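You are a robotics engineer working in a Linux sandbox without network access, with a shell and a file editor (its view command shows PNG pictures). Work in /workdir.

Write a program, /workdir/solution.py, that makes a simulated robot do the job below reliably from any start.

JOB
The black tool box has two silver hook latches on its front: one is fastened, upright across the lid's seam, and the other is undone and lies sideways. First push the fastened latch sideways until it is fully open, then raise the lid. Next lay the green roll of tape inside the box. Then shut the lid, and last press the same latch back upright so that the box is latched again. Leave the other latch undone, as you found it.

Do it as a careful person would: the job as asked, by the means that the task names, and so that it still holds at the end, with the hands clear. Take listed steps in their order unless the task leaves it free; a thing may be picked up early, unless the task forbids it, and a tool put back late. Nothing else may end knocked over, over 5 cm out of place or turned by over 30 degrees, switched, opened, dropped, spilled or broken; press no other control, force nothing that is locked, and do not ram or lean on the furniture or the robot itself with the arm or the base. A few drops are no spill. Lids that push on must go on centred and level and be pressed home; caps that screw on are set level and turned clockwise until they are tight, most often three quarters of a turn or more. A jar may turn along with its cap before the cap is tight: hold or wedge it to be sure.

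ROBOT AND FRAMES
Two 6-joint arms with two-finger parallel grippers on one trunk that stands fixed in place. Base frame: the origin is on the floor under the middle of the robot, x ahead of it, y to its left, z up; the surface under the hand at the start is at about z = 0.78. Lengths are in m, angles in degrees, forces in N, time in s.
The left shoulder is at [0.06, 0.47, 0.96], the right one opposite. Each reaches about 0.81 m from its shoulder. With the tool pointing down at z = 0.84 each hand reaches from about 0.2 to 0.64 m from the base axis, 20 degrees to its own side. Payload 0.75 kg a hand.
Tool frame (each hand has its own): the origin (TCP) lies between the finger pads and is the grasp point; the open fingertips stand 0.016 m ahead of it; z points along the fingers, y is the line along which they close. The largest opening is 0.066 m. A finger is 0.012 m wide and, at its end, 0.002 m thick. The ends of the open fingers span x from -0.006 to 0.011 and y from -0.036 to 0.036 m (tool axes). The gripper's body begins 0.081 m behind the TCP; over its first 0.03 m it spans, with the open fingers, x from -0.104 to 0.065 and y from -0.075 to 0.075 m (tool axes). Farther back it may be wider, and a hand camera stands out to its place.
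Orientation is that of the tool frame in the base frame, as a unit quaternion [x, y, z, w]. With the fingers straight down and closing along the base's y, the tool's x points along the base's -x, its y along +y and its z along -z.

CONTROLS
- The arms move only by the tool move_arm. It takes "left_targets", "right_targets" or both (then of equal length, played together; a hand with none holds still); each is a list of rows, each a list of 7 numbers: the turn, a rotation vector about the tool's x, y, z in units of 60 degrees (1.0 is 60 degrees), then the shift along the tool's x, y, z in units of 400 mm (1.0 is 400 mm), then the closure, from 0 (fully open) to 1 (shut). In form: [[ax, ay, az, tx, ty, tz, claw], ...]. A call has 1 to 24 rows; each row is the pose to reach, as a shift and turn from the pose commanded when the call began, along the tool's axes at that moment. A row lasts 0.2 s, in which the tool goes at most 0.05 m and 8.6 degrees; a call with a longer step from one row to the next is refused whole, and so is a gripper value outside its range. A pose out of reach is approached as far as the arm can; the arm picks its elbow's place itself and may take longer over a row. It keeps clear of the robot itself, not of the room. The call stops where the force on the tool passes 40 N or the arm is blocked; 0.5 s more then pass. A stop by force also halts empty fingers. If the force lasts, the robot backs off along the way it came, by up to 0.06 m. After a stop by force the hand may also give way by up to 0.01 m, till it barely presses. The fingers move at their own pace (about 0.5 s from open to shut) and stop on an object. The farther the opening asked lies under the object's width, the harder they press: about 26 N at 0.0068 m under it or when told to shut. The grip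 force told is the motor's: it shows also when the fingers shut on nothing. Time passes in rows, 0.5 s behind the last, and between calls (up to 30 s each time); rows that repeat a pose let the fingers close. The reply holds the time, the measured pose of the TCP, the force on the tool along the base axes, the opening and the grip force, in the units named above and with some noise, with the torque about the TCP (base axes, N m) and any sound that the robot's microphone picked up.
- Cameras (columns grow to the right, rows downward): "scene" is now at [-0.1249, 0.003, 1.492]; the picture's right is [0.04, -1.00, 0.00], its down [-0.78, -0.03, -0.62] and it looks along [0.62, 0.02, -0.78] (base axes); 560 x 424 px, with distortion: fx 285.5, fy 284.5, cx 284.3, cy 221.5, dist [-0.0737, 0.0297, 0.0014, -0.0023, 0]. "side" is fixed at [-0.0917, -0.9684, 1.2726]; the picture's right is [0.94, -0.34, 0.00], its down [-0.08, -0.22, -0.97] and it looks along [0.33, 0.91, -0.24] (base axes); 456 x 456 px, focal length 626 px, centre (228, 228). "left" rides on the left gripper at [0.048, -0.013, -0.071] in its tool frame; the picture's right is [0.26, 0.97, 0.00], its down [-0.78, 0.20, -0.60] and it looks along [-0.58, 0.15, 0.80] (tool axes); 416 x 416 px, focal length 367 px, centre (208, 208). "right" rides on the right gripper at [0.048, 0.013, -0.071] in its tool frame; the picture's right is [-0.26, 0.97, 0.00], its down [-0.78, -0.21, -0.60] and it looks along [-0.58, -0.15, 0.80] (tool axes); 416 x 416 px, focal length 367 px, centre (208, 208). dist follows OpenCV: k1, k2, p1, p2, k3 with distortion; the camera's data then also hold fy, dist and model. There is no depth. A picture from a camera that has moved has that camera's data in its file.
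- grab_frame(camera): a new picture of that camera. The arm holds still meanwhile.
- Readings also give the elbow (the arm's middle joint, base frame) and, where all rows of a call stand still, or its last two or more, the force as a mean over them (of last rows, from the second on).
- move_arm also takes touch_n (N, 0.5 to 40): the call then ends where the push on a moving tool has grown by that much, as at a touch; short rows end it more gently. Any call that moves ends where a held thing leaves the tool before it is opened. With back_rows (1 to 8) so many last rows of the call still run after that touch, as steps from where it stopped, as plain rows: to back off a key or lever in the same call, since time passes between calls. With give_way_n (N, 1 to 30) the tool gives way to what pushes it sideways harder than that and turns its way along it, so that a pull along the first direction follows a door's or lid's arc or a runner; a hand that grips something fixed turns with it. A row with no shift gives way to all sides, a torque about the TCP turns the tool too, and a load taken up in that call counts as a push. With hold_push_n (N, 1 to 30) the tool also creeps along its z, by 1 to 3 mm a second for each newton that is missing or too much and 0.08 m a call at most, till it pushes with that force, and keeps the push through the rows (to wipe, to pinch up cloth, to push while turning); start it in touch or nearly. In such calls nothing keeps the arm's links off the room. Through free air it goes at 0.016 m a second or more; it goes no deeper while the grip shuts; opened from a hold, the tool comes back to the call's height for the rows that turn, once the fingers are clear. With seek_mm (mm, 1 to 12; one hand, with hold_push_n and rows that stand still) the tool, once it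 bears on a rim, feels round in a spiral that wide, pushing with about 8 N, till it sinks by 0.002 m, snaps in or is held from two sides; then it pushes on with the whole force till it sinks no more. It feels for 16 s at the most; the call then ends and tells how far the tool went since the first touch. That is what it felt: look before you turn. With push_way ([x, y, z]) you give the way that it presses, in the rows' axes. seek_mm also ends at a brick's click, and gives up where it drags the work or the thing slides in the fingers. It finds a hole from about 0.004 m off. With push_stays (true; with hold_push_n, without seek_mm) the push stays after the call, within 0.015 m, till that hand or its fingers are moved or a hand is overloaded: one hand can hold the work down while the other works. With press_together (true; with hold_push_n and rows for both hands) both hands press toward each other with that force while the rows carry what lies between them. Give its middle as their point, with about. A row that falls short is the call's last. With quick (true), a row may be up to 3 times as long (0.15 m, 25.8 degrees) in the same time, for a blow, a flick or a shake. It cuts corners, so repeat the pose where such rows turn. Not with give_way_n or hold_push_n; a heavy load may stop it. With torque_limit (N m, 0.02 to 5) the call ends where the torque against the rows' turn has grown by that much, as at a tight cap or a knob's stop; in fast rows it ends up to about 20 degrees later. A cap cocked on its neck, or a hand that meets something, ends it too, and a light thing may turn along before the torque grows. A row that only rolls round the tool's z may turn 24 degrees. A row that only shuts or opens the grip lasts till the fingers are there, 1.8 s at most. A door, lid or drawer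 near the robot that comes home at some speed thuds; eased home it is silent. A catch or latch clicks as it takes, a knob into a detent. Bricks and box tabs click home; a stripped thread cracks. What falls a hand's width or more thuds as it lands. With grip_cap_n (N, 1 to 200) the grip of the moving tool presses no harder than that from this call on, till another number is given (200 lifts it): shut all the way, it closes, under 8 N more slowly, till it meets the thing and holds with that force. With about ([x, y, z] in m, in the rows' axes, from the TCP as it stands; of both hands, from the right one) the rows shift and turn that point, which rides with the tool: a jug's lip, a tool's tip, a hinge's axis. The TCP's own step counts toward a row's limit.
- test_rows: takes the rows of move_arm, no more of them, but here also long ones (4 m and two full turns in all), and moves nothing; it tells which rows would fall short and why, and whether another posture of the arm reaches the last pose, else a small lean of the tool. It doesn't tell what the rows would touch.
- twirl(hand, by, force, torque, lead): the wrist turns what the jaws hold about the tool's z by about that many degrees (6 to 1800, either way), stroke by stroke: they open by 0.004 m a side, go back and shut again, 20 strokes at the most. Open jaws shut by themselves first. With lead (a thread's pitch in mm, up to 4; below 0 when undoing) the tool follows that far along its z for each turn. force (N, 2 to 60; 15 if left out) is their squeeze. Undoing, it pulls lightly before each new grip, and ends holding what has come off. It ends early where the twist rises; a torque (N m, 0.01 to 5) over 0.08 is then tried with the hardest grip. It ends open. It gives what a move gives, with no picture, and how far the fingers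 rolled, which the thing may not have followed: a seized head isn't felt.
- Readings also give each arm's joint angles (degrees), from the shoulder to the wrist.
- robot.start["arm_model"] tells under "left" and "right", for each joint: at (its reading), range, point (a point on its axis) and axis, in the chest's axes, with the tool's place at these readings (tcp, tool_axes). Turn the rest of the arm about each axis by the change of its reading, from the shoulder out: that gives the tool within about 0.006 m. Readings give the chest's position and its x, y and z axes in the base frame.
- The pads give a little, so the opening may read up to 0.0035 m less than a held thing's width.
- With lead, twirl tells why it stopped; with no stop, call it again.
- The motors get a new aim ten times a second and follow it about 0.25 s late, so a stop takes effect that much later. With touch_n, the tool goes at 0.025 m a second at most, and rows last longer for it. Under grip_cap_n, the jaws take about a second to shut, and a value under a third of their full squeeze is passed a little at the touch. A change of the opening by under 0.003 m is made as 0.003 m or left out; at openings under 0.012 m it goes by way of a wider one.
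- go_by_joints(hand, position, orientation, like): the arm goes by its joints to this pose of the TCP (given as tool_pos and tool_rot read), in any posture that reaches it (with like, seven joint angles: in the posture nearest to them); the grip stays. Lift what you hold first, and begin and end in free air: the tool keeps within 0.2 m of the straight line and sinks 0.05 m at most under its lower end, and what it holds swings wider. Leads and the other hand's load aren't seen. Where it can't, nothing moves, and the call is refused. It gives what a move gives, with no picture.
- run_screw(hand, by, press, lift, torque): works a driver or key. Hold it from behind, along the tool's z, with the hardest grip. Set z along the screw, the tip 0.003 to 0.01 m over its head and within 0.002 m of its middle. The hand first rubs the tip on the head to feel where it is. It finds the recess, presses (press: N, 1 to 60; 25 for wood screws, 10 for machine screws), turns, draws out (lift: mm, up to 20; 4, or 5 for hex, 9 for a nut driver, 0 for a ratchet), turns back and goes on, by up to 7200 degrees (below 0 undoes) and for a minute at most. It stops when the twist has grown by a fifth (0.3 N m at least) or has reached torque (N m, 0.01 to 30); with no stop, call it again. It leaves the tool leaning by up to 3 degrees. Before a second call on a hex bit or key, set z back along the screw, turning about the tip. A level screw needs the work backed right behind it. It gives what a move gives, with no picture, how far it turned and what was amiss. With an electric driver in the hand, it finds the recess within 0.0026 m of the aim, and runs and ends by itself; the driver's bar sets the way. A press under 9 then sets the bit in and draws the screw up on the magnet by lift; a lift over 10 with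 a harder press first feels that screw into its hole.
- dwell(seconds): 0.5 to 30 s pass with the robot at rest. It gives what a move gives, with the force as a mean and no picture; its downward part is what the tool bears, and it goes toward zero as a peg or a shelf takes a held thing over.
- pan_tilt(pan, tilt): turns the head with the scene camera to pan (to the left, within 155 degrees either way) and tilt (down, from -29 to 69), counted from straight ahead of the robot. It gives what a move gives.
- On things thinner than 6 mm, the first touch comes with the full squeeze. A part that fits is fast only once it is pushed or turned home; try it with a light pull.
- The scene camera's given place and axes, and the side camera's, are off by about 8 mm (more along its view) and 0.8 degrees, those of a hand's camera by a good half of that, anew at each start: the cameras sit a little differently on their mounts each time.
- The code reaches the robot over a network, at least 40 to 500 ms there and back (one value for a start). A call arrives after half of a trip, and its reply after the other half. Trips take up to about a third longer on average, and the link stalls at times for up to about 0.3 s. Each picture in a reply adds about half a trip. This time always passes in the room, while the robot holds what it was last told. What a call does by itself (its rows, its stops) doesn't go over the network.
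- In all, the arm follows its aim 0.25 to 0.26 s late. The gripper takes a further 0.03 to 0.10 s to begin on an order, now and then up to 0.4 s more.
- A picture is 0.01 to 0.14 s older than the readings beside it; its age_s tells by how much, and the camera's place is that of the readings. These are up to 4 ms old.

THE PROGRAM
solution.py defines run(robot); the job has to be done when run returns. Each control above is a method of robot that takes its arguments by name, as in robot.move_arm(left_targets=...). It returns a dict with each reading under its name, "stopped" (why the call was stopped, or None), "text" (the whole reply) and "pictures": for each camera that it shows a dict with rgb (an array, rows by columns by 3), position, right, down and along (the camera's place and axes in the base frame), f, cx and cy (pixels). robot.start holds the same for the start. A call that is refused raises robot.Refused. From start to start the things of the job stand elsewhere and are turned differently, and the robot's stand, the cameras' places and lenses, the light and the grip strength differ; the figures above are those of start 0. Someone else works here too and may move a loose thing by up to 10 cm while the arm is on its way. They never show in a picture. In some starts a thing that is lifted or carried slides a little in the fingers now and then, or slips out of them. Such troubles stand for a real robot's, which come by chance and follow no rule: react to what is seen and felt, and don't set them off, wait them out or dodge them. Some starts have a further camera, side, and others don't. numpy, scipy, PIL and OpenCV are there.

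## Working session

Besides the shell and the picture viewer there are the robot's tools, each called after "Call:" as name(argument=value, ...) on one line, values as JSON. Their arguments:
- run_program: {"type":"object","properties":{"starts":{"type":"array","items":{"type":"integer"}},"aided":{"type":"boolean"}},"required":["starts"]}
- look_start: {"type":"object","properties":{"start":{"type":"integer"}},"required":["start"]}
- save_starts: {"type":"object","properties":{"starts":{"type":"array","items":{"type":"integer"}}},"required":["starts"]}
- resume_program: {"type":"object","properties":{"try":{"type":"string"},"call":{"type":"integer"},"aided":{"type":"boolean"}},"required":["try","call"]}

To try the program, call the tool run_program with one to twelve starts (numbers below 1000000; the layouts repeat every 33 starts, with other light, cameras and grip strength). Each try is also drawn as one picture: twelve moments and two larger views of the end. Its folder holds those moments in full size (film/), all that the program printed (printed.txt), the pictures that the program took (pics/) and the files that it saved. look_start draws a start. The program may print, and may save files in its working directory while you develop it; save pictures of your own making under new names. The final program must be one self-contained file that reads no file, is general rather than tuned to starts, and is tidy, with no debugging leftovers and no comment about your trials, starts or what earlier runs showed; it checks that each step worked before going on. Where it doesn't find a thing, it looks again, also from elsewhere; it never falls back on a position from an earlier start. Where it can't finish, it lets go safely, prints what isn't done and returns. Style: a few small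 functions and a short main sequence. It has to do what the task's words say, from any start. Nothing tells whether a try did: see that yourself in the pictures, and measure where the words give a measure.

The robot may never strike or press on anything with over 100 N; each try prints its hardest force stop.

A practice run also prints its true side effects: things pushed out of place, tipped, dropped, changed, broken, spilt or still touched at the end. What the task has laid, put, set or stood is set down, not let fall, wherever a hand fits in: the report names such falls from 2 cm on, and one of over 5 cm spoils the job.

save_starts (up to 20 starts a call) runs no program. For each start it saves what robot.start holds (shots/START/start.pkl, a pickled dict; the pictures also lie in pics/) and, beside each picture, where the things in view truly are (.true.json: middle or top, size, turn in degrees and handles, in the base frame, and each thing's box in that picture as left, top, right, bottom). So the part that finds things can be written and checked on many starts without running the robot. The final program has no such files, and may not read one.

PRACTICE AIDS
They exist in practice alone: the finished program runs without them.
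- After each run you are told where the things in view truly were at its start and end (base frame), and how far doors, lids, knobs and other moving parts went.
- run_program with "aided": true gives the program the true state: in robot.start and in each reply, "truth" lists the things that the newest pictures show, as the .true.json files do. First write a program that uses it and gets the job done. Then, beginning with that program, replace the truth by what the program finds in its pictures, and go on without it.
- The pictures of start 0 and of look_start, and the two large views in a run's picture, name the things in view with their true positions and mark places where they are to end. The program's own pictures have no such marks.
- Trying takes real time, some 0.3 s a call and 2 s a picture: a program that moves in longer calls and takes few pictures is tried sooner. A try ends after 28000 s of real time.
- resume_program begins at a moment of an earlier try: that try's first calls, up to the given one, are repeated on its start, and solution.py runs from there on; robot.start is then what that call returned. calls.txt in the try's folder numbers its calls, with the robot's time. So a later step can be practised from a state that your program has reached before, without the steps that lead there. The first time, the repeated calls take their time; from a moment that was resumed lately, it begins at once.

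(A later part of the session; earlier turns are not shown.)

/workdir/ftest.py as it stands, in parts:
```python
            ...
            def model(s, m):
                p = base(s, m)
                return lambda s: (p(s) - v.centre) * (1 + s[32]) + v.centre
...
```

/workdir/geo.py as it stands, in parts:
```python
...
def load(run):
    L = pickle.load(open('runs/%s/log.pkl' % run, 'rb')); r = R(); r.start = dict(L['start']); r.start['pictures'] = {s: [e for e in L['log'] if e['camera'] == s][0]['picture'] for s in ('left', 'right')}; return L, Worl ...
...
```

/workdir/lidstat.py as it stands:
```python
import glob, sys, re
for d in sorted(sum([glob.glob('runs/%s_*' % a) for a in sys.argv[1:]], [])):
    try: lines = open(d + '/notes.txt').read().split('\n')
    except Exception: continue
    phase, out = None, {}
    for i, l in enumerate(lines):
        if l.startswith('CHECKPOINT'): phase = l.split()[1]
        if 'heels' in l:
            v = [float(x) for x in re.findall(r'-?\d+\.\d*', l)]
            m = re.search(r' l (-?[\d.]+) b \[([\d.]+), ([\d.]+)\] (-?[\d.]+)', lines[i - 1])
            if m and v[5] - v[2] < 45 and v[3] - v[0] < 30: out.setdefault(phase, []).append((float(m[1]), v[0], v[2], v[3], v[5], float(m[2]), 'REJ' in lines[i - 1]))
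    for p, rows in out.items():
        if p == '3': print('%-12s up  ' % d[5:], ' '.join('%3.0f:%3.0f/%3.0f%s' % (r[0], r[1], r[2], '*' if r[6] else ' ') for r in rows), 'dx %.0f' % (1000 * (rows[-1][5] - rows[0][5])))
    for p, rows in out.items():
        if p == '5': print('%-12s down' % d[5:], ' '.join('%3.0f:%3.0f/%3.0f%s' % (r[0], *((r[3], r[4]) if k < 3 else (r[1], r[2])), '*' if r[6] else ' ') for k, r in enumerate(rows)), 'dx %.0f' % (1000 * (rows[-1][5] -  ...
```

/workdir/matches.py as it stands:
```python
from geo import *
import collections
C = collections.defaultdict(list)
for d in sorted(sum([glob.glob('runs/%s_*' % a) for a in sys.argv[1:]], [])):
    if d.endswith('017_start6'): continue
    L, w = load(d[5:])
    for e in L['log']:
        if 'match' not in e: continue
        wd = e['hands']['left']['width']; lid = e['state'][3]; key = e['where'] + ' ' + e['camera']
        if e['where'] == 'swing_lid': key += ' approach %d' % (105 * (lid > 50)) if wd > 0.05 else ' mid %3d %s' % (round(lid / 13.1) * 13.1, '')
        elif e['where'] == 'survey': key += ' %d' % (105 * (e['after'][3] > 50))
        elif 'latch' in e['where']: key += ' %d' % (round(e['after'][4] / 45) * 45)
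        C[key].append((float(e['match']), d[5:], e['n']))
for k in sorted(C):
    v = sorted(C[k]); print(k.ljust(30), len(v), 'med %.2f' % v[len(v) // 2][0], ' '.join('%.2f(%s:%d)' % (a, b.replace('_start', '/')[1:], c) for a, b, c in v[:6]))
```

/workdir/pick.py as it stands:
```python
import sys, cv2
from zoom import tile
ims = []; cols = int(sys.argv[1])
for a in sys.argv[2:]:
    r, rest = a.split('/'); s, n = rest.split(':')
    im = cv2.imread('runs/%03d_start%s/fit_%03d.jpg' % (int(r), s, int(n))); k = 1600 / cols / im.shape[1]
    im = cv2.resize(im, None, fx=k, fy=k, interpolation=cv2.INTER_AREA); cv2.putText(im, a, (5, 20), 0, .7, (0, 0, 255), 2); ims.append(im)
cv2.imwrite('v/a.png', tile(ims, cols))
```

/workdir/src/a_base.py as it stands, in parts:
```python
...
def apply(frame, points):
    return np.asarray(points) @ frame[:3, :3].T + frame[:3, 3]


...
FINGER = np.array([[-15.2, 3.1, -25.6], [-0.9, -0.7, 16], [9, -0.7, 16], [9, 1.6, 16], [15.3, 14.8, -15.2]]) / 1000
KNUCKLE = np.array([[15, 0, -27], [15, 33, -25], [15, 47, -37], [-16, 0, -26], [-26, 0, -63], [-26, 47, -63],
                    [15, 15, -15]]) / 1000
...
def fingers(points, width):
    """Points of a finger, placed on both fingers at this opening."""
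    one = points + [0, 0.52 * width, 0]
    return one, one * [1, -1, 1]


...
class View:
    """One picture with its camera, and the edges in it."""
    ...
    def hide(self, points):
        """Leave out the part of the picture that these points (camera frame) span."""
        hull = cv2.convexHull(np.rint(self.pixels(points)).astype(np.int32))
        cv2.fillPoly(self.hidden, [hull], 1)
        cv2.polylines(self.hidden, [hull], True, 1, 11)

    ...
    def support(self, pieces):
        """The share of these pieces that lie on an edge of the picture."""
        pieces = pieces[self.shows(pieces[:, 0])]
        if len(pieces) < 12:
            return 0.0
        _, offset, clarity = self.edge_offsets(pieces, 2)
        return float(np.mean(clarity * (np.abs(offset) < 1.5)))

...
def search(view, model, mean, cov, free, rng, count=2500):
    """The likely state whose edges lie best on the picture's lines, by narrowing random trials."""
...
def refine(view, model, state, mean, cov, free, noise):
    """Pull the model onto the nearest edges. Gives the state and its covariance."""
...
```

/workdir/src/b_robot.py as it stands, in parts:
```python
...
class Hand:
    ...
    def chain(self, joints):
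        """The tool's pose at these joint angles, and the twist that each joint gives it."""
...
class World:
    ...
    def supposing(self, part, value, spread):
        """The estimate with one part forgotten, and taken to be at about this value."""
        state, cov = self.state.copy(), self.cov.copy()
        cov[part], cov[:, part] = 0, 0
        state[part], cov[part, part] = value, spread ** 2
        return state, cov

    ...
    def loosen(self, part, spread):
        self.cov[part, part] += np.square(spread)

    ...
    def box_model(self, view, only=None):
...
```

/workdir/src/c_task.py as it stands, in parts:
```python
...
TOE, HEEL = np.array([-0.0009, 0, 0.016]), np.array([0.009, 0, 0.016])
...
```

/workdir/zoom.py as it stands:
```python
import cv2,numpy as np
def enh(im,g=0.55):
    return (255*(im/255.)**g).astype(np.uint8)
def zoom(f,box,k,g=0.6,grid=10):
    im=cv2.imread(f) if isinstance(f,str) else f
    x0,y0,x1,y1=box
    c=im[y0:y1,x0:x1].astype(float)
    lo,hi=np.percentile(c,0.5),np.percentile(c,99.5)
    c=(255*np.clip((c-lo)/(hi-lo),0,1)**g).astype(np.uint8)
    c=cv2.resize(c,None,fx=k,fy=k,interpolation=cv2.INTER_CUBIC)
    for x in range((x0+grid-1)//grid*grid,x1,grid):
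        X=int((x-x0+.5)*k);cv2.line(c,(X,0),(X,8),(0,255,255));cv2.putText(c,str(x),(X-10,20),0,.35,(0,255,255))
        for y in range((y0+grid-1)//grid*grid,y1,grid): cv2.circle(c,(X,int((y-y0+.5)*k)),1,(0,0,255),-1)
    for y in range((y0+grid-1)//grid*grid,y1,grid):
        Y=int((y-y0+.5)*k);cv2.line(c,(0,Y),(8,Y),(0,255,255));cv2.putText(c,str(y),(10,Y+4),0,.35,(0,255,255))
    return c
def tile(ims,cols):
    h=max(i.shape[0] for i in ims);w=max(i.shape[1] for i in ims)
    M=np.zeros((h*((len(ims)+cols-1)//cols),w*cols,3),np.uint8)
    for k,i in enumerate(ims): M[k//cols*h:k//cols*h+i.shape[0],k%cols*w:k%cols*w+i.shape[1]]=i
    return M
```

```bash
cd /workdir; cat > deck3.py <<'EOF'
from geo import *
for run in sys.argv[1:]:
    L, w = load(run); h=w.left; ck=pickle.load(open('runs/'+run+'/check.pkl','rb'))
    print(run)
    for m in L['moves']:
        if m['side']!='left' or m['n']<ck['6'][0]: continue
        aim=h.chain(m['q']+m['lead'])[0]; c=apply(aim,[0,0,-0.08])*1000; p=apply(aim, HEEL+[0,-0.0335,0])*1000; p2=apply(aim, HEEL+[0,0.0335,0])*1000
        if c[2]<905: print(m['n'], 'c',c,'heel',p, p2,'wrist',apply(aim,[0,0,-0.15])*1000,'pitch %.1f'%np.degrees(np.arccos(-aim[2,2])), np.degrees(m['q']), np.degrees(m['lead']))
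EOF
python3 deck3.py 023_start21 021_start104 023_start29 021_start102 016_start21 016_start5; grep -A3 -E "^1(49|68) " runs/023_start21/calls.txt | cut -c1-600; python3 -c "
import pickle,numpy as np
d=pickle.load(open('shots/21/start.pkl','rb')); m=d['arm_model']['left']
for k,v in m.items(): print(k, v)"
```

```text
023_start21
149 c [106.1  50.3 899.2] heel [178.6  26.2 831.6] [172.   92.8 833.9] wrist [ 51.5  43.4 942.5] pitch 51.8 [ 96.2  33.3  99.7 -52.9  73.2 129.5] [ 0. -0.  0. -0. -0.  0.]
167 c [107.1  50.8 897.9] heel [180.3  27.2 830.8] [173.5  93.8 833.4] wrist [ 52.2  43.5 940.7] pitch 52.3 [ 96.4  34.   99.1 -53.2  73.8 129.8] [-0.2 -0.3  0.6  0.  -0.2 -0.1]
168 c [105.3  48.4 897.9] heel [178.7  24.5 831.1] [171.9  91.1 833.4] wrist [ 50.3  41.3 940.5] pitch 52.4 [ 96.4  34.   99.  -53.2  73.8 129.7] [ 0. -0.  0. -0. -0.  0.]
186 c [106.5  46.3 895. ] heel [180.2  22.4 828.6] [173.5  89.  830.9] wrist [ 51.2  39.3 937.3] pitch 52.8 [ 96.1  34.   98.9 -53.3  73.3 129.1] [ 0.1  0.7 -0.4 -0.3  0.5  0.8]
187 c [107.1  46.7 897.7] heel [180.3  22.3 830.9] [173.9  89.  833.1] wrist [ 52.1  40.  940.5] pitch 52.4 [ 96.1  34.1  98.8 -53.5  73.5 129.5] [ 0. -0.  0. -0. -0.  0.]
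205 c [104.9  45.1 894.6] heel [179.3  20.9 829. ] [172.1  87.5 830.5] wrist [ 49.3  38.2 936.6] pitch 53.1 [ 96.7  34.2  98.4 -53.1  74.  129.7] [-0.1  0.7 -0.2 -0.7  0.2  1.1]
206 c [103.1  45.6 898.5] heel [176.4  20.9 831.8] [169.8  87.6 833.6] wrist [ 48.1  38.9 941.2] pitch 52.4 [ 96.6  34.2  98.4 -53.2  73.9 129.8] [ 0. -0.  0. -0. -0.  0.]
021_start104
150 c [106.6 -24.1 894.8] heel [185.3 -42.2 832.4] [174.   23.8 834.9] wrist [ 49.6 -35.3 933.9] pitch 56.0 [ 95.7  47.2  74.6 -53.   85.  122.2] [-0.   0.1 -0.1  0.2 -0.1  0.3]
151 c [ 99.3 -23.  904.6] heel [177.3 -44.9 842.6] [167.8  21.4 843.4] wrist [ 42.2 -31.6 944.1] pitch 55.6 [ 96.1  46.9  75.8 -54.1  84.1 122.9] [ 0.5 -1.6  0.4  0.9 -0.4  0.3]
152 c [ 96.8 -23.2 892.9] heel [174.8 -42.3 829.9] [164.1  23.8 832.2] wrist [ 40.1 -33.7 932.6] pitch 55.5 [ 96.3  46.9  75.3 -53.3  84.6 123.3] [ 0.4  0.2 -0.4  1.1 -0.  -0.1]
154 c [133.5 -21.3 904.3] heel [211.3 -41.9 841.5] [201.1  24.3 842.8] wrist [ 76.8 -30.9 944.2] pitch 55.2 [ 92.6  46.5  77.  -54.6  81.3 121.9] [ 0.  -1.8  0.2  0.4 -0.2 -0.4]
023_start29
150 c [121.   -2.9 893.9] heel [196.  -32.1 831.1] [195.2  34.8 834.8] wrist [ 62.9  -5.7 932.9] pitch 56.2 [ 94.7  40.9  87.4 -58.7  75.  122.1] [-0.1  0.5 -0.7  0.2 -0.1  0.1]
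151 c [112.9  -6.2 893.1] heel [187.  -38.1 830.6] [187.8  28.8 833.3] wrist [ 54.9  -7.1 932.3] pitch 56.0 [ 95.4  41.1  87.2 -59.   74.6 122.9] [ 0.1  0.4 -0.7  0.2 -0.4 -0.2]
152 c [117.3  -4.3 894.5] heel [192.3 -34.3 832.1] [192.4  32.6 836. ] wrist [ 59.   -6.5 933.1] pitch 56.5 [ 95.3  41.4  86.9 -59.1  75.6 122.5] [-0.2  0.1 -0.4  0.3 -0.5 -0.5]
154 c [148.9  -6.  903.6] heel [222.7 -38.2 840.9] [223.4  28.8 843.1] wrist [ 91.2  -6.7 943.2] pitch 55.6 [ 91.3  41.4  87.  -60.7  72.  120.8] [-0.2 -1.5  0.3  0.3 -0.6 -0.5]
155 c [145.6  -3.7 904.6] heel [220.1 -34.5 842. ] [219.8  32.4 844.5] wrist [ 87.8  -5.4 943.9] pitch 55.8 [ 91.3  41.4  87.1 -60.5  72.4 120.9] [ 0.3 -1.7  0.3  0.5  0.  -0. ]
021_start102
165 c [ 82.2  69.5 898.5] heel [150.5  25.6 836.7] [160.8  91.8 837.2] wrist [ 25.1  78.  938. ] pitch 55.7 [101.1  28.5 111.1 -64.9  66.1 134. ] [-0.   0.5 -0.8  0.6  0.2 -0.1]
166 c [ 76.4  67.6 896.8] heel [144.3  22.8 835.1] [155.   89.  835.3] wrist [ 19.3  76.8 936.2] pitch 55.7 [101.5  29.3 110.1 -64.7  66.6 134.3] [ 0.4  0.2 -0.3  0.5 -0.3  0.1]
168 c [109.2  60.9 895.6] heel [176.2  16.  833. ] [187.4  82.  833.4] wrist [ 52.6  70.3 935.6] pitch 55.1 [ 96.9  29.6 109.9 -67.2  63.5 132.5] [-0.   0.1 -0.3  0.2 -0.7 -0.2]
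016_start21
146 c [110.8  51.3 900.1] heel [184.6  27.8 833.6] [177.   94.4 835.4] wrist [ 55.8  43.8 942.7] pitch 52.5 [ 95.7  32.9 100.4 -53.9  73.7 130.4] [ 0.   0.4 -0.6  0.5 -0.1 -0.2]
149 c [106.7  54.4 899.8] heel [179.6  29.4 832.9] [173.2  96.  834.6] wrist [ 51.8  48.1 942.8] pitch 52.1 [ 96.4  32.4 101.  -54.2  73.1 131.2] [-0.1  0.2  0.1  0.6 -0.4 -0.7]
151 c [137.9  54.2 898.6] heel [210.9  30.7 831.3] [204.4  97.3 834.2] wrist [ 83.   47.  941.4] pitch 52.3 [ 92.3  32.5 101.  -55.8  71.3 128.2] [-0.2  0.2  0.2  0.2 -0.5 -0.2]
016_start5
147 c [106.3 -20.3 894.2] heel [185.3 -38.5 832.2] [174.2  27.5 834.8] wrist [ 49.1 -31.4 933. ] pitch 56.3 [ 95.7  46.4  76.2 -53.2  84.2 122.8] [ 0.   0.4 -0.3  0.   0.2  0.3]
149 282.6 s move_arm
150 284.2 s move_arm
151 287.2 s move_arm
152 290.0 s move_arm
--
168 320.0 s move_arm
169 321.6 s move_arm
170 324.6 s move_arm
171 327.4 s move_arm
at [49.77, 6.24, 0.0, 70.79, 0.02, 103.57, 49.67]
range [[-175.0, 175.0], [-104.0, 70.0], [0.0, 0.0], [2.0, 178.0], [-175.0, 175.0], [-105.0, 126.0], [-175.0, 175.0]]
point [[0.06, 0.47, -0.048], [0.06, 0.47, 0.0], [0.06, 0.47, 0.0], [0.1193, 0.3999, 0.2917], [0.2452, 0.2511, 0.3366], [0.3081, 0.1767, 0.3591], [0.3074, 0.1775, 0.2543]]
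axis [[0.0, 0.0, -1.0], [0.7635, 0.6458, 0.0], [0.0, 0.0, 0.0], [0.7635, 0.6458, 0.0], [-0.6293, 0.744, -0.2245], [0.7635, 0.6458, -0.0003], [0.0069, -0.0078, 0.9999]]
slides [False, False, False, False, False, False, False]
tcp [0.3068, 0.1783, 0.1594]
tool_axes [[-1.0, 0.0011, 0.0061], [0.0011, 1.0, 0.0078], [-0.0061, 0.0078, -1.0]]
```

```bash
cd /workdir; python3 matches.py 020 021; echo; python3 matches.py 023; python3 lidstat.py 023
```

```text
box_held right                 54 med 0.87 0.76(20/30:13) 0.77(20/16:13) 0.78(21/102:13) 0.79(20/11:13) 0.79(21/102:48) 0.79(20/11:142)
face_latch left 0              61 med 0.82 0.73(21/109:6) 0.74(21/104:6) 0.76(20/27:6) 0.76(21/102:6) 0.77(20/6:6) 0.77(21/106:19)
face_latch left 90             40 med 0.84 0.71(21/109:36) 0.73(21/104:37) 0.75(21/108:37) 0.78(21/102:37) 0.79(20/30:84) 0.79(20/14:146)
lay_in_box right               24 med 0.88 0.76(20/20:95) 0.80(21/23:115) 0.80(20/16:92) 0.82(21/102:109) 0.82(21/106:99) 0.82(20/24:89)
pick_tape right                74 med 1.00 0.20(20/0:84) 0.96(20/16:81) 0.97(21/102:98) 0.98(20/16:83) 0.98(20/24:78) 0.99(20/20:85)
push_latch left 0              48 med 0.83 0.74(21/109:22) 0.74(21/101:27) 0.74(21/102:176) 0.75(21/108:25) 0.75(21/102:22) 0.76(21/101:23)
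push_latch left 45             42 med 0.85 0.71(21/106:166) 0.74(21/100:31) 0.77(21/30:193) 0.77(21/108:27) 0.78(21/108:29) 0.78(21/102:174)
push_latch left 90             57 med 0.81 0.00(21/23:37) 0.56(21/30:32) 0.71(21/109:32) 0.71(21/109:157) 0.71(21/102:33) 0.72(21/106:35)
stow_tape right                24 med 1.00 0.99(20/23:101) 0.99(20/24:97) 0.99(21/108:100) 1.00(20/0:117) 1.00(20/11:99) 1.00(20/14:97)
survey scene 0                 126 med 0.94 0.86(21/102:154) 0.87(21/102:11) 0.88(21/102:4) 0.88(20/16:44) 0.89(21/102:46) 0.89(21/102:156)
survey scene 105               74 med 0.90 0.78(21/102:93) 0.81(21/102:95) 0.82(21/102:122) 0.85(20/18:108) 0.85(20/27:79) 0.85(20/18:78)
swing_latch left 0             59 med 0.82 0.74(20/20:25) 0.74(20/16:22) 0.75(20/23:27) 0.77(20/31:172) 0.77(20/16:24) 0.77(20/30:23)
swing_latch left 45            39 med 0.85 0.76(20/6:158) 0.76(20/11:28) 0.77(20/20:30) 0.78(20/0:26) 0.78(20/27:159) 0.79(20/14:26)
swing_latch left 90            76 med 0.83 0.56(20/30:67) 0.61(20/30:38) 0.65(20/30:89) 0.65(20/30:64) 0.66(20/30:60) 0.68(20/14:149)
swing_lid left approach 0      48 med 0.88 0.77(20/6:52) 0.78(21/100:53) 0.79(21/107:51) 0.79(21/100:51) 0.81(20/31:49) 0.83(21/106:52)
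swing_lid left approach 105    50 med 0.76 0.59(20/31:110) 0.65(20/31:122) 0.66(21/109:114) 0.66(21/107:110) 0.68(20/14:109) 0.69(21/104:112)
swing_lid left mid   0         24 med 0.87 0.77(21/101:137) 0.78(20/31:143) 0.79(20/14:130) 0.80(21/108:132) 0.80(20/24:128) 0.81(21/104:133)
swing_lid left mid  13         48 med 0.83 0.69(21/101:135) 0.72(20/11:54) 0.73(20/31:54) 0.73(21/100:60) 0.75(21/30:163) 0.75(21/107:55)
swing_lid left mid  26         48 med 0.84 0.65(21/108:58) 0.65(21/101:133) 0.66(20/11:128) 0.73(20/11:56) 0.73(20/20:130) 0.74(21/107:57)
swing_lid left mid  39         48 med 0.83 0.74(20/18:60) 0.75(20/20:61) 0.75(20/30:187) 0.76(21/109:129) 0.77(20/30:116) 0.79(20/24:122)
swing_lid left mid  52         48 med 0.80 0.63(21/101:129) 0.67(20/20:126) 0.70(20/27:63) 0.71(21/102:140) 0.71(20/14:122) 0.71(21/109:61)
swing_lid left mid  65         48 med 0.76 0.51(20/31:62) 0.61(20/6:64) 0.63(20/18:64) 0.64(21/103:125) 0.67(20/16:123) 0.67(21/108:64)
swing_lid left mid  78         48 med 0.72 0.57(20/23:121) 0.60(21/108:66) 0.62(20/11:64) 0.62(20/11:120) 0.65(20/20:67) 0.65(21/106:69)
swing_lid left mid  91         48 med 0.70 0.42(20/31:66) 0.46(20/14:66) 0.47(20/11:66) 0.52(21/101:73) 0.54(21/107:67) 0.55(21/105:72)
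swing_lid left mid 104         24 med 0.79 0.63(21/108:70) 0.66(20/20:71) 0.74(21/109:69) 0.74(21/23:90) 0.75(20/30:126) 0.76(21/102:87)

box_held right                 27 med 0.78 0.70(23/112:13) 0.72(23/113:137) 0.74(23/115:13) 0.74(23/2:13) 0.75(23/111:142) 0.75(23/112:174)
face_latch left 0              35 med 0.90 0.64(23/23:6) 0.78(23/112:6) 0.80(23/115:6) 0.80(23/21:6) 0.81(23/30:6) 0.82(23/113:6)
face_latch left 90             27 med 0.91 0.83(23/21:204) 0.83(23/21:36) 0.85(23/21:166) 0.85(23/21:185) 0.87(23/21:148) 0.88(23/110:149)
lay_in_box right               12 med 0.91 0.80(23/113:91) 0.81(23/110:96) 0.83(23/112:123) 0.84(23/111:96) 0.87(23/106:125) 0.89(23/29:96)
pick_tape right                53 med 1.00 0.20(23/106:104) 0.20(23/112:86) 0.20(23/2:90) 0.83(23/114:87) 0.97(23/21:84) 0.98(23/115:86)
push_latch left 0              46 med 0.90 0.80(23/29:165) 0.81(23/30:22) 0.84(23/114:22) 0.85(23/29:22) 0.85(23/111:26) 0.86(23/113:23)
push_latch left 45             37 med 0.88 0.78(23/29:30) 0.80(23/2:31) 0.81(23/30:29) 0.81(23/113:27) 0.81(23/111:28) 0.82(23/21:28)
push_latch left 90             55 med 0.81 0.63(23/113:31) 0.68(23/23:157) 0.70(23/30:31) 0.72(23/114:172) 0.73(23/113:146) 0.76(23/30:158)
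stow_tape right                12 med 1.00 0.99(23/111:104) 0.99(23/110:104) 0.99(23/2:117) 1.00(23/106:133) 1.00(23/112:131) 1.00(23/113:99)
survey scene 0                 63 med 0.95 0.90(23/106:11) 0.91(23/106:4) 0.91(23/112:11) 0.92(23/114:48) 0.92(23/112:4) 0.92(23/21:158)
survey scene 105               42 med 0.90 0.85(23/29:109) 0.86(23/23:79) 0.86(23/29:76) 0.86(23/106:79) 0.86(23/29:78) 0.86(23/23:77)
swing_lid left approach 0      24 med 0.91 0.85(23/30:52) 0.85(23/21:48) 0.85(23/111:53) 0.86(23/113:48) 0.86(23/110:51) 0.86(23/30:50)
swing_lid left approach 105    24 med 0.82 0.60(23/30:116) 0.69(23/21:111) 0.73(23/110:115) 0.74(23/23:117) 0.75(23/21:113) 0.76(23/110:112)
swing_lid left mid   0         12 med 0.89 0.83(23/114:149) 0.84(23/21:132) 0.84(23/23:138) 0.87(23/111:132) 0.87(23/30:134) 0.88(23/113:127)
swing_lid left mid  13         24 med 0.85 0.74(23/113:54) 0.79(23/113:125) 0.79(23/110:131) 0.80(23/30:132) 0.84(23/114:147) 0.84(23/23:136)
swing_lid left mid  26         24 med 0.85 0.68(23/2:62) 0.75(23/113:56) 0.78(23/113:123) 0.80(23/111:59) 0.81(23/29:58) 0.82(23/30:59)
swing_lid left mid  39         24 med 0.85 0.78(23/106:161) 0.79(23/29:60) 0.80(23/30:61) 0.80(23/21:126) 0.81(23/110:127) 0.81(23/115:61)
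swing_lid left mid  52         24 med 0.83 0.73(23/115:63) 0.76(23/21:124) 0.78(23/21:61) 0.79(23/114:141) 0.79(23/115:130) 0.80(23/106:159)
swing_lid left mid  65         24 med 0.79 0.66(23/106:157) 0.69(23/29:123) 0.69(23/30:124) 0.70(23/113:117) 0.70(23/21:122) 0.70(23/114:139)
swing_lid left mid  78         24 med 0.71 0.61(23/106:67) 0.64(23/30:122) 0.66(23/113:115) 0.67(23/113:64) 0.68(23/106:155) 0.68(23/110:121)
swing_lid left mid  91         24 med 0.69 0.54(23/114:69) 0.56(23/113:66) 0.58(23/110:69) 0.58(23/30:69) 0.59(23/115:69) 0.59(23/21:67)
swing_lid left mid 104         12 med 0.82 0.76(23/115:71) 0.77(23/30:71) 0.78(23/29:70) 0.78(23/21:69) 0.79(23/110:71) 0.80(23/112:70)
023_start106 up    10:  8/  4   24:  6/  5   38:  6/  5   49:  6/  5   62:  4/  5   80:  6/ -4* 105:  4/ -7* 105:  6/-13  dx 0
023_start106 down  93:  2/ 16   82:  5/ 14   68:  4/ 13   50:  6/  4   36:  4/  5   22:  5/  5    9:  5/  5   -0:  6/ -2  dx 0
023_start110 up    10:  7/  4   23:  5/  4   37:  4/  5   49:  2/  5   61:  5/  5   80:  4/-14  105:  4/ -7* 105:  8/ -9  dx -1
023_start110 down  93:  5/ 18   80:  2/ 16   68:  6/ 14   49:  6/  5   37:  7/  5   23:  7/  4   11:  5/  4   -0:  5/ -0  dx 0
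023_start111 up    10:  8/  5   24:  7/  4   37:  5/  5   48:  4/  5   62:  3/  4   79:  4/-16  105:  7/  8  105:  1/-11  dx 0
023_start111 down  93:  5/ 18   80:  3/ 16   68:  7/ 13   49:  6/  5   36:  6/  5   22:  7/  5   10:  7/  5   -0:  5/ -2  dx 0
023_start112 up    10:  7/  4   23:  5/  4   37:  4/  5   49:  4/  4   62:  4/  5   80:  5/-13  105:  6/ 11  105:  7/ -9  dx -1
023_start112 down  93:  6/ 17   80:  4/ 16   68:  4/ 15   49:  6/  5   36:  6/  5   22:  6/  5   10:  4/  5   -0:  9/ -2  dx 0
023_start113 up    10:  9/  4   24:  6/  4   37:  6/  4   50:  2/  5   63:  5/  5   81:  3/-14  105:  2/ -9* 105:  9/ -2  dx -1
023_start113 down  93:  1/ 19   80:  5/ 15   68:  9/ 12   49:  3/  5   35:  4/  5   22:  4/  5    9:  4/  5   -0:  7/ -7  dx 0
023_start114 up     9:  6/  5   23:  5/  5   36:  6/  5   49:  6/  6   61:  6/  5   80:  4/-15  105:  5/ -7* 105:  6/-10  dx -1
023_start114 down  92:  2/ 19   80:  0/ 17   68:  7/ 14   49:  5/  6   36:  7/  5   22:  6/  6    9:  8/  5   -0:  4/  0  dx 0
023_start115 up     9:  6/  4   23:  6/  5   37:  6/  4   50:  5/  5   62:  3/  4   81:  5/-15  105:  4/ -9* 105:  7/ -7  dx 0
023_start115 down  93:  1/ 19   80:  4/ 16   67:  5/ 14   49:  5/  5   36:  5/  5   22:  5/  5   10:  7/  4   -0:  4/  0  dx 0
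023_start2   up    10:  8/  4   24:  5/  4   37:  7/  4   50:  2/  5   63:  4/  5   81:  5/-16  105:  4/ 10  105:  7/ -4  dx -1
023_start2   down  93:  0/ 19   80:  4/ 15   68:  6/ 14   49:  4/  4   35:  6/  4   23:  4/  4   10:  4/  5   -0:  5/ -0  dx 0
023_start21  up     9:  5/  5   23:  7/  5   37:  6/  4   49:  4/  5   61:  4/  5   79:  4/-16  105:  4/ -6* 105:  4/-13  dx 0
023_start21  down  94:  2/ 18   80:  4/ 15   69:  6/ 14   50:  5/  5   36:  7/  4   23:  5/  4   10:  4/  4   -0:  6/ -0  dx 0
023_start23  up     8:  7/  4   24:  4/  5   36:  3/  5   49:  5/  5   61:  4/  5   80:  2/-14  105:  5/ 10  105:  4/-12  dx 0
023_start23  down  91: -2/ 20   80: -0/ 15   61:  4/ 37   48:  6/  5   36:  7/  6   23:  9/  6   10:  6/  5   -0:  5/ -1  dx 0
023_start29  up    10:  6/  5   23:  5/  5   36:  3/  5   48:  4/  5   61:  6/  5   80:  6/-15  105:  2/ -7* 105:  7/-10  dx 0
023_start29  down  93:  3/ 21   81:  1/ 17   68:  6/ 14   49:  5/  6   36:  7/  6   23:  5/  5   10:  5/  5   -0:  5/  2  dx 0
023_start30  up    10:  6/  4   24:  6/  4   38:  4/  5   50:  3/  5   63:  6/  6   81:  4/-14  105:  5/ -9* 105:  5/ -6  dx 0
023_start30  down  93:  1/ 20   80:  7/ 15   68:  5/ 14   50:  7/  4   37:  6/  5   23:  5/  4   11:  5/  4   -0:  6/ -1  dx 0
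```

```bash
cd /workdir; python3 pick.py 2 23/112:13 23/115:13 23/23:6 23/113:31
```

```text
(no output)
```

View /workdir/v/a.png

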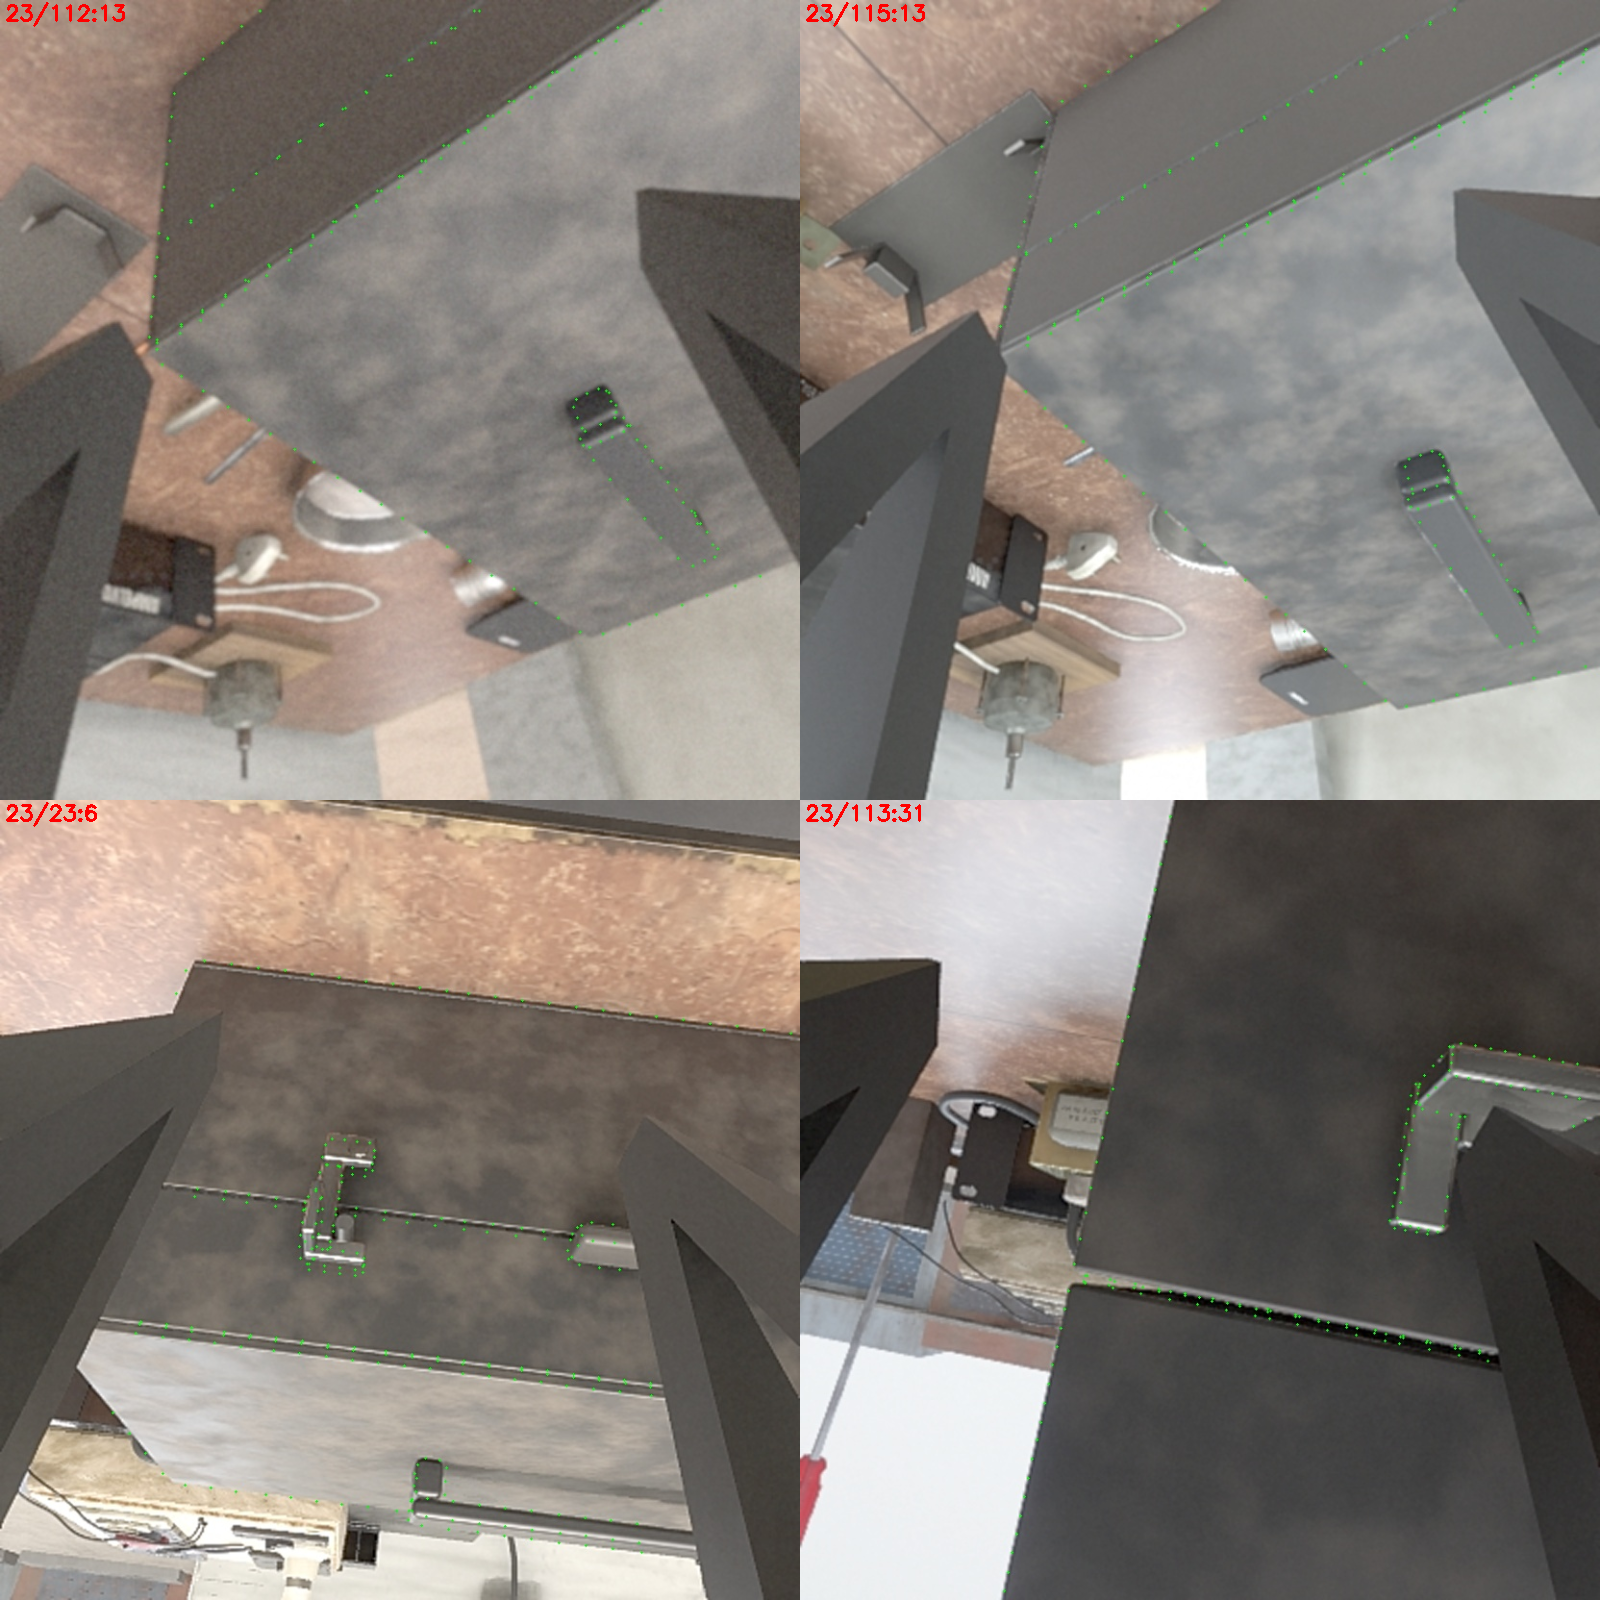

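```bash
cd /workdir; cat > proof.py <<'EOF'
from geo import *
from multiprocessing import Pool
def go(run):
    L, w = load(run); out=[]
    for e in L['log']:
        if e['camera']!='left' or 'latch' not in e['where']: continue
        true=e['truth']['right tool box hook']['now']
        if e.get('match',0)>0.78 and e['n']%4: continue
        h=w.left; v=View(e['picture']); hd=e['hands']['left']; h.mount=hd['mount']
        joints=hd['joints']; v.camera=lambda s: h.chain(joints+s[w.ERRORS['left']])[0]@h.mount
        for o in (*fingers(FINGER, hd['width']), *fingers(KNUCKLE, hd['width'])): v.hide(apply(inv(h.mount), o))
        w.state,w.cov=e['state'].copy(),e['cov'].copy(); w.loosen(w.ERRORS['left'],0.006); model=w.box_model(v); rng=np.random.default_rng(0); free=[0,1,2,4]+w.ERRORS['left']
        for a in (true,0,30,60,90):
            mean,cov=w.supposing(4,a,7); s,c=refine(v,model,search(v,model,mean,cov,free,rng),mean,cov,free,3.0)
            out.append((abs(s[4].clip(0,90)-true), v.support(model(s,0)(s)), v.support(w.box_model(v,[4])(s,0)(s)), run, e['n']))
    return out
with Pool(2) as p: R_=sum(p.map(go,['023_start%d'%k for k in (23,30,113,114,2,112)]+['021_start30','020_start30']),[])
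good=[r for r in R_ if r[0]<5]; bad=[r for r in R_ if r[0]>=8]
print(len(good),len(bad)); print('good', np.round(np.percentile([min(r[1:3]) for r in good],[0,2,10,50]),2).tolist())
for r in sorted(bad,key=lambda r:-min(r[1:3]))[:12]: print('bad', *np.round(r[:3],2).tolist(), r[3:])
for r in sorted(good,key=lambda r:min(r[1:3]))[:12]: print('good', *np.round(r[:3],2).tolist(), r[3:])
EOF
export OMP_NUM_THREADS=1 OPENBLAS_NUM_THREADS=1; timeout 570 python3 proof.py
```

```text
94 121
good [0.59, 0.63, 0.66, 0.77]
bad 90.0 0.88 0.82 ('023_start113', 156)
bad 24.95 0.83 0.69 ('023_start112', 180)
bad 83.5 0.85 0.62 ('023_start112', 192)
bad 27.52 0.86 0.62 ('023_start112', 6)
bad 85.38 0.8 0.56 ('023_start112', 6)
bad 45.76 0.79 0.54 ('023_start114', 33)
bad 90.0 0.8 0.54 ('023_start112', 180)
bad 26.2 0.79 0.52 ('023_start114', 184)
bad 26.94 0.81 0.51 ('023_start23', 6)
bad 58.52 0.8 0.49 ('023_start112', 6)
bad 89.89 0.8 0.49 ('023_start114', 180)
bad 28.5 0.81 0.46 ('023_start113', 160)
good 0.11 0.84 0.59 ('020_start30', 94)
good 2.47 0.79 0.62 ('021_start30', 32)
good 0.11 0.85 0.63 ('020_start30', 94)
good 0.0 0.8 0.63 ('023_start113', 31)
good 0.0 0.8 0.63 ('023_start113', 31)
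good 0.07 0.85 0.64 ('023_start23', 6)
good 0.1 0.85 0.64 ('023_start23', 6)
good 2.57 0.65 0.69 ('023_start112', 184)
good 0.88 0.82 0.66 ('021_start30', 57)
good 2.99 0.66 0.74 ('023_start23', 157)
good 0.0 0.86 0.66 ('020_start30', 60)
good 0.0 0.86 0.66 ('020_start30', 60)
```

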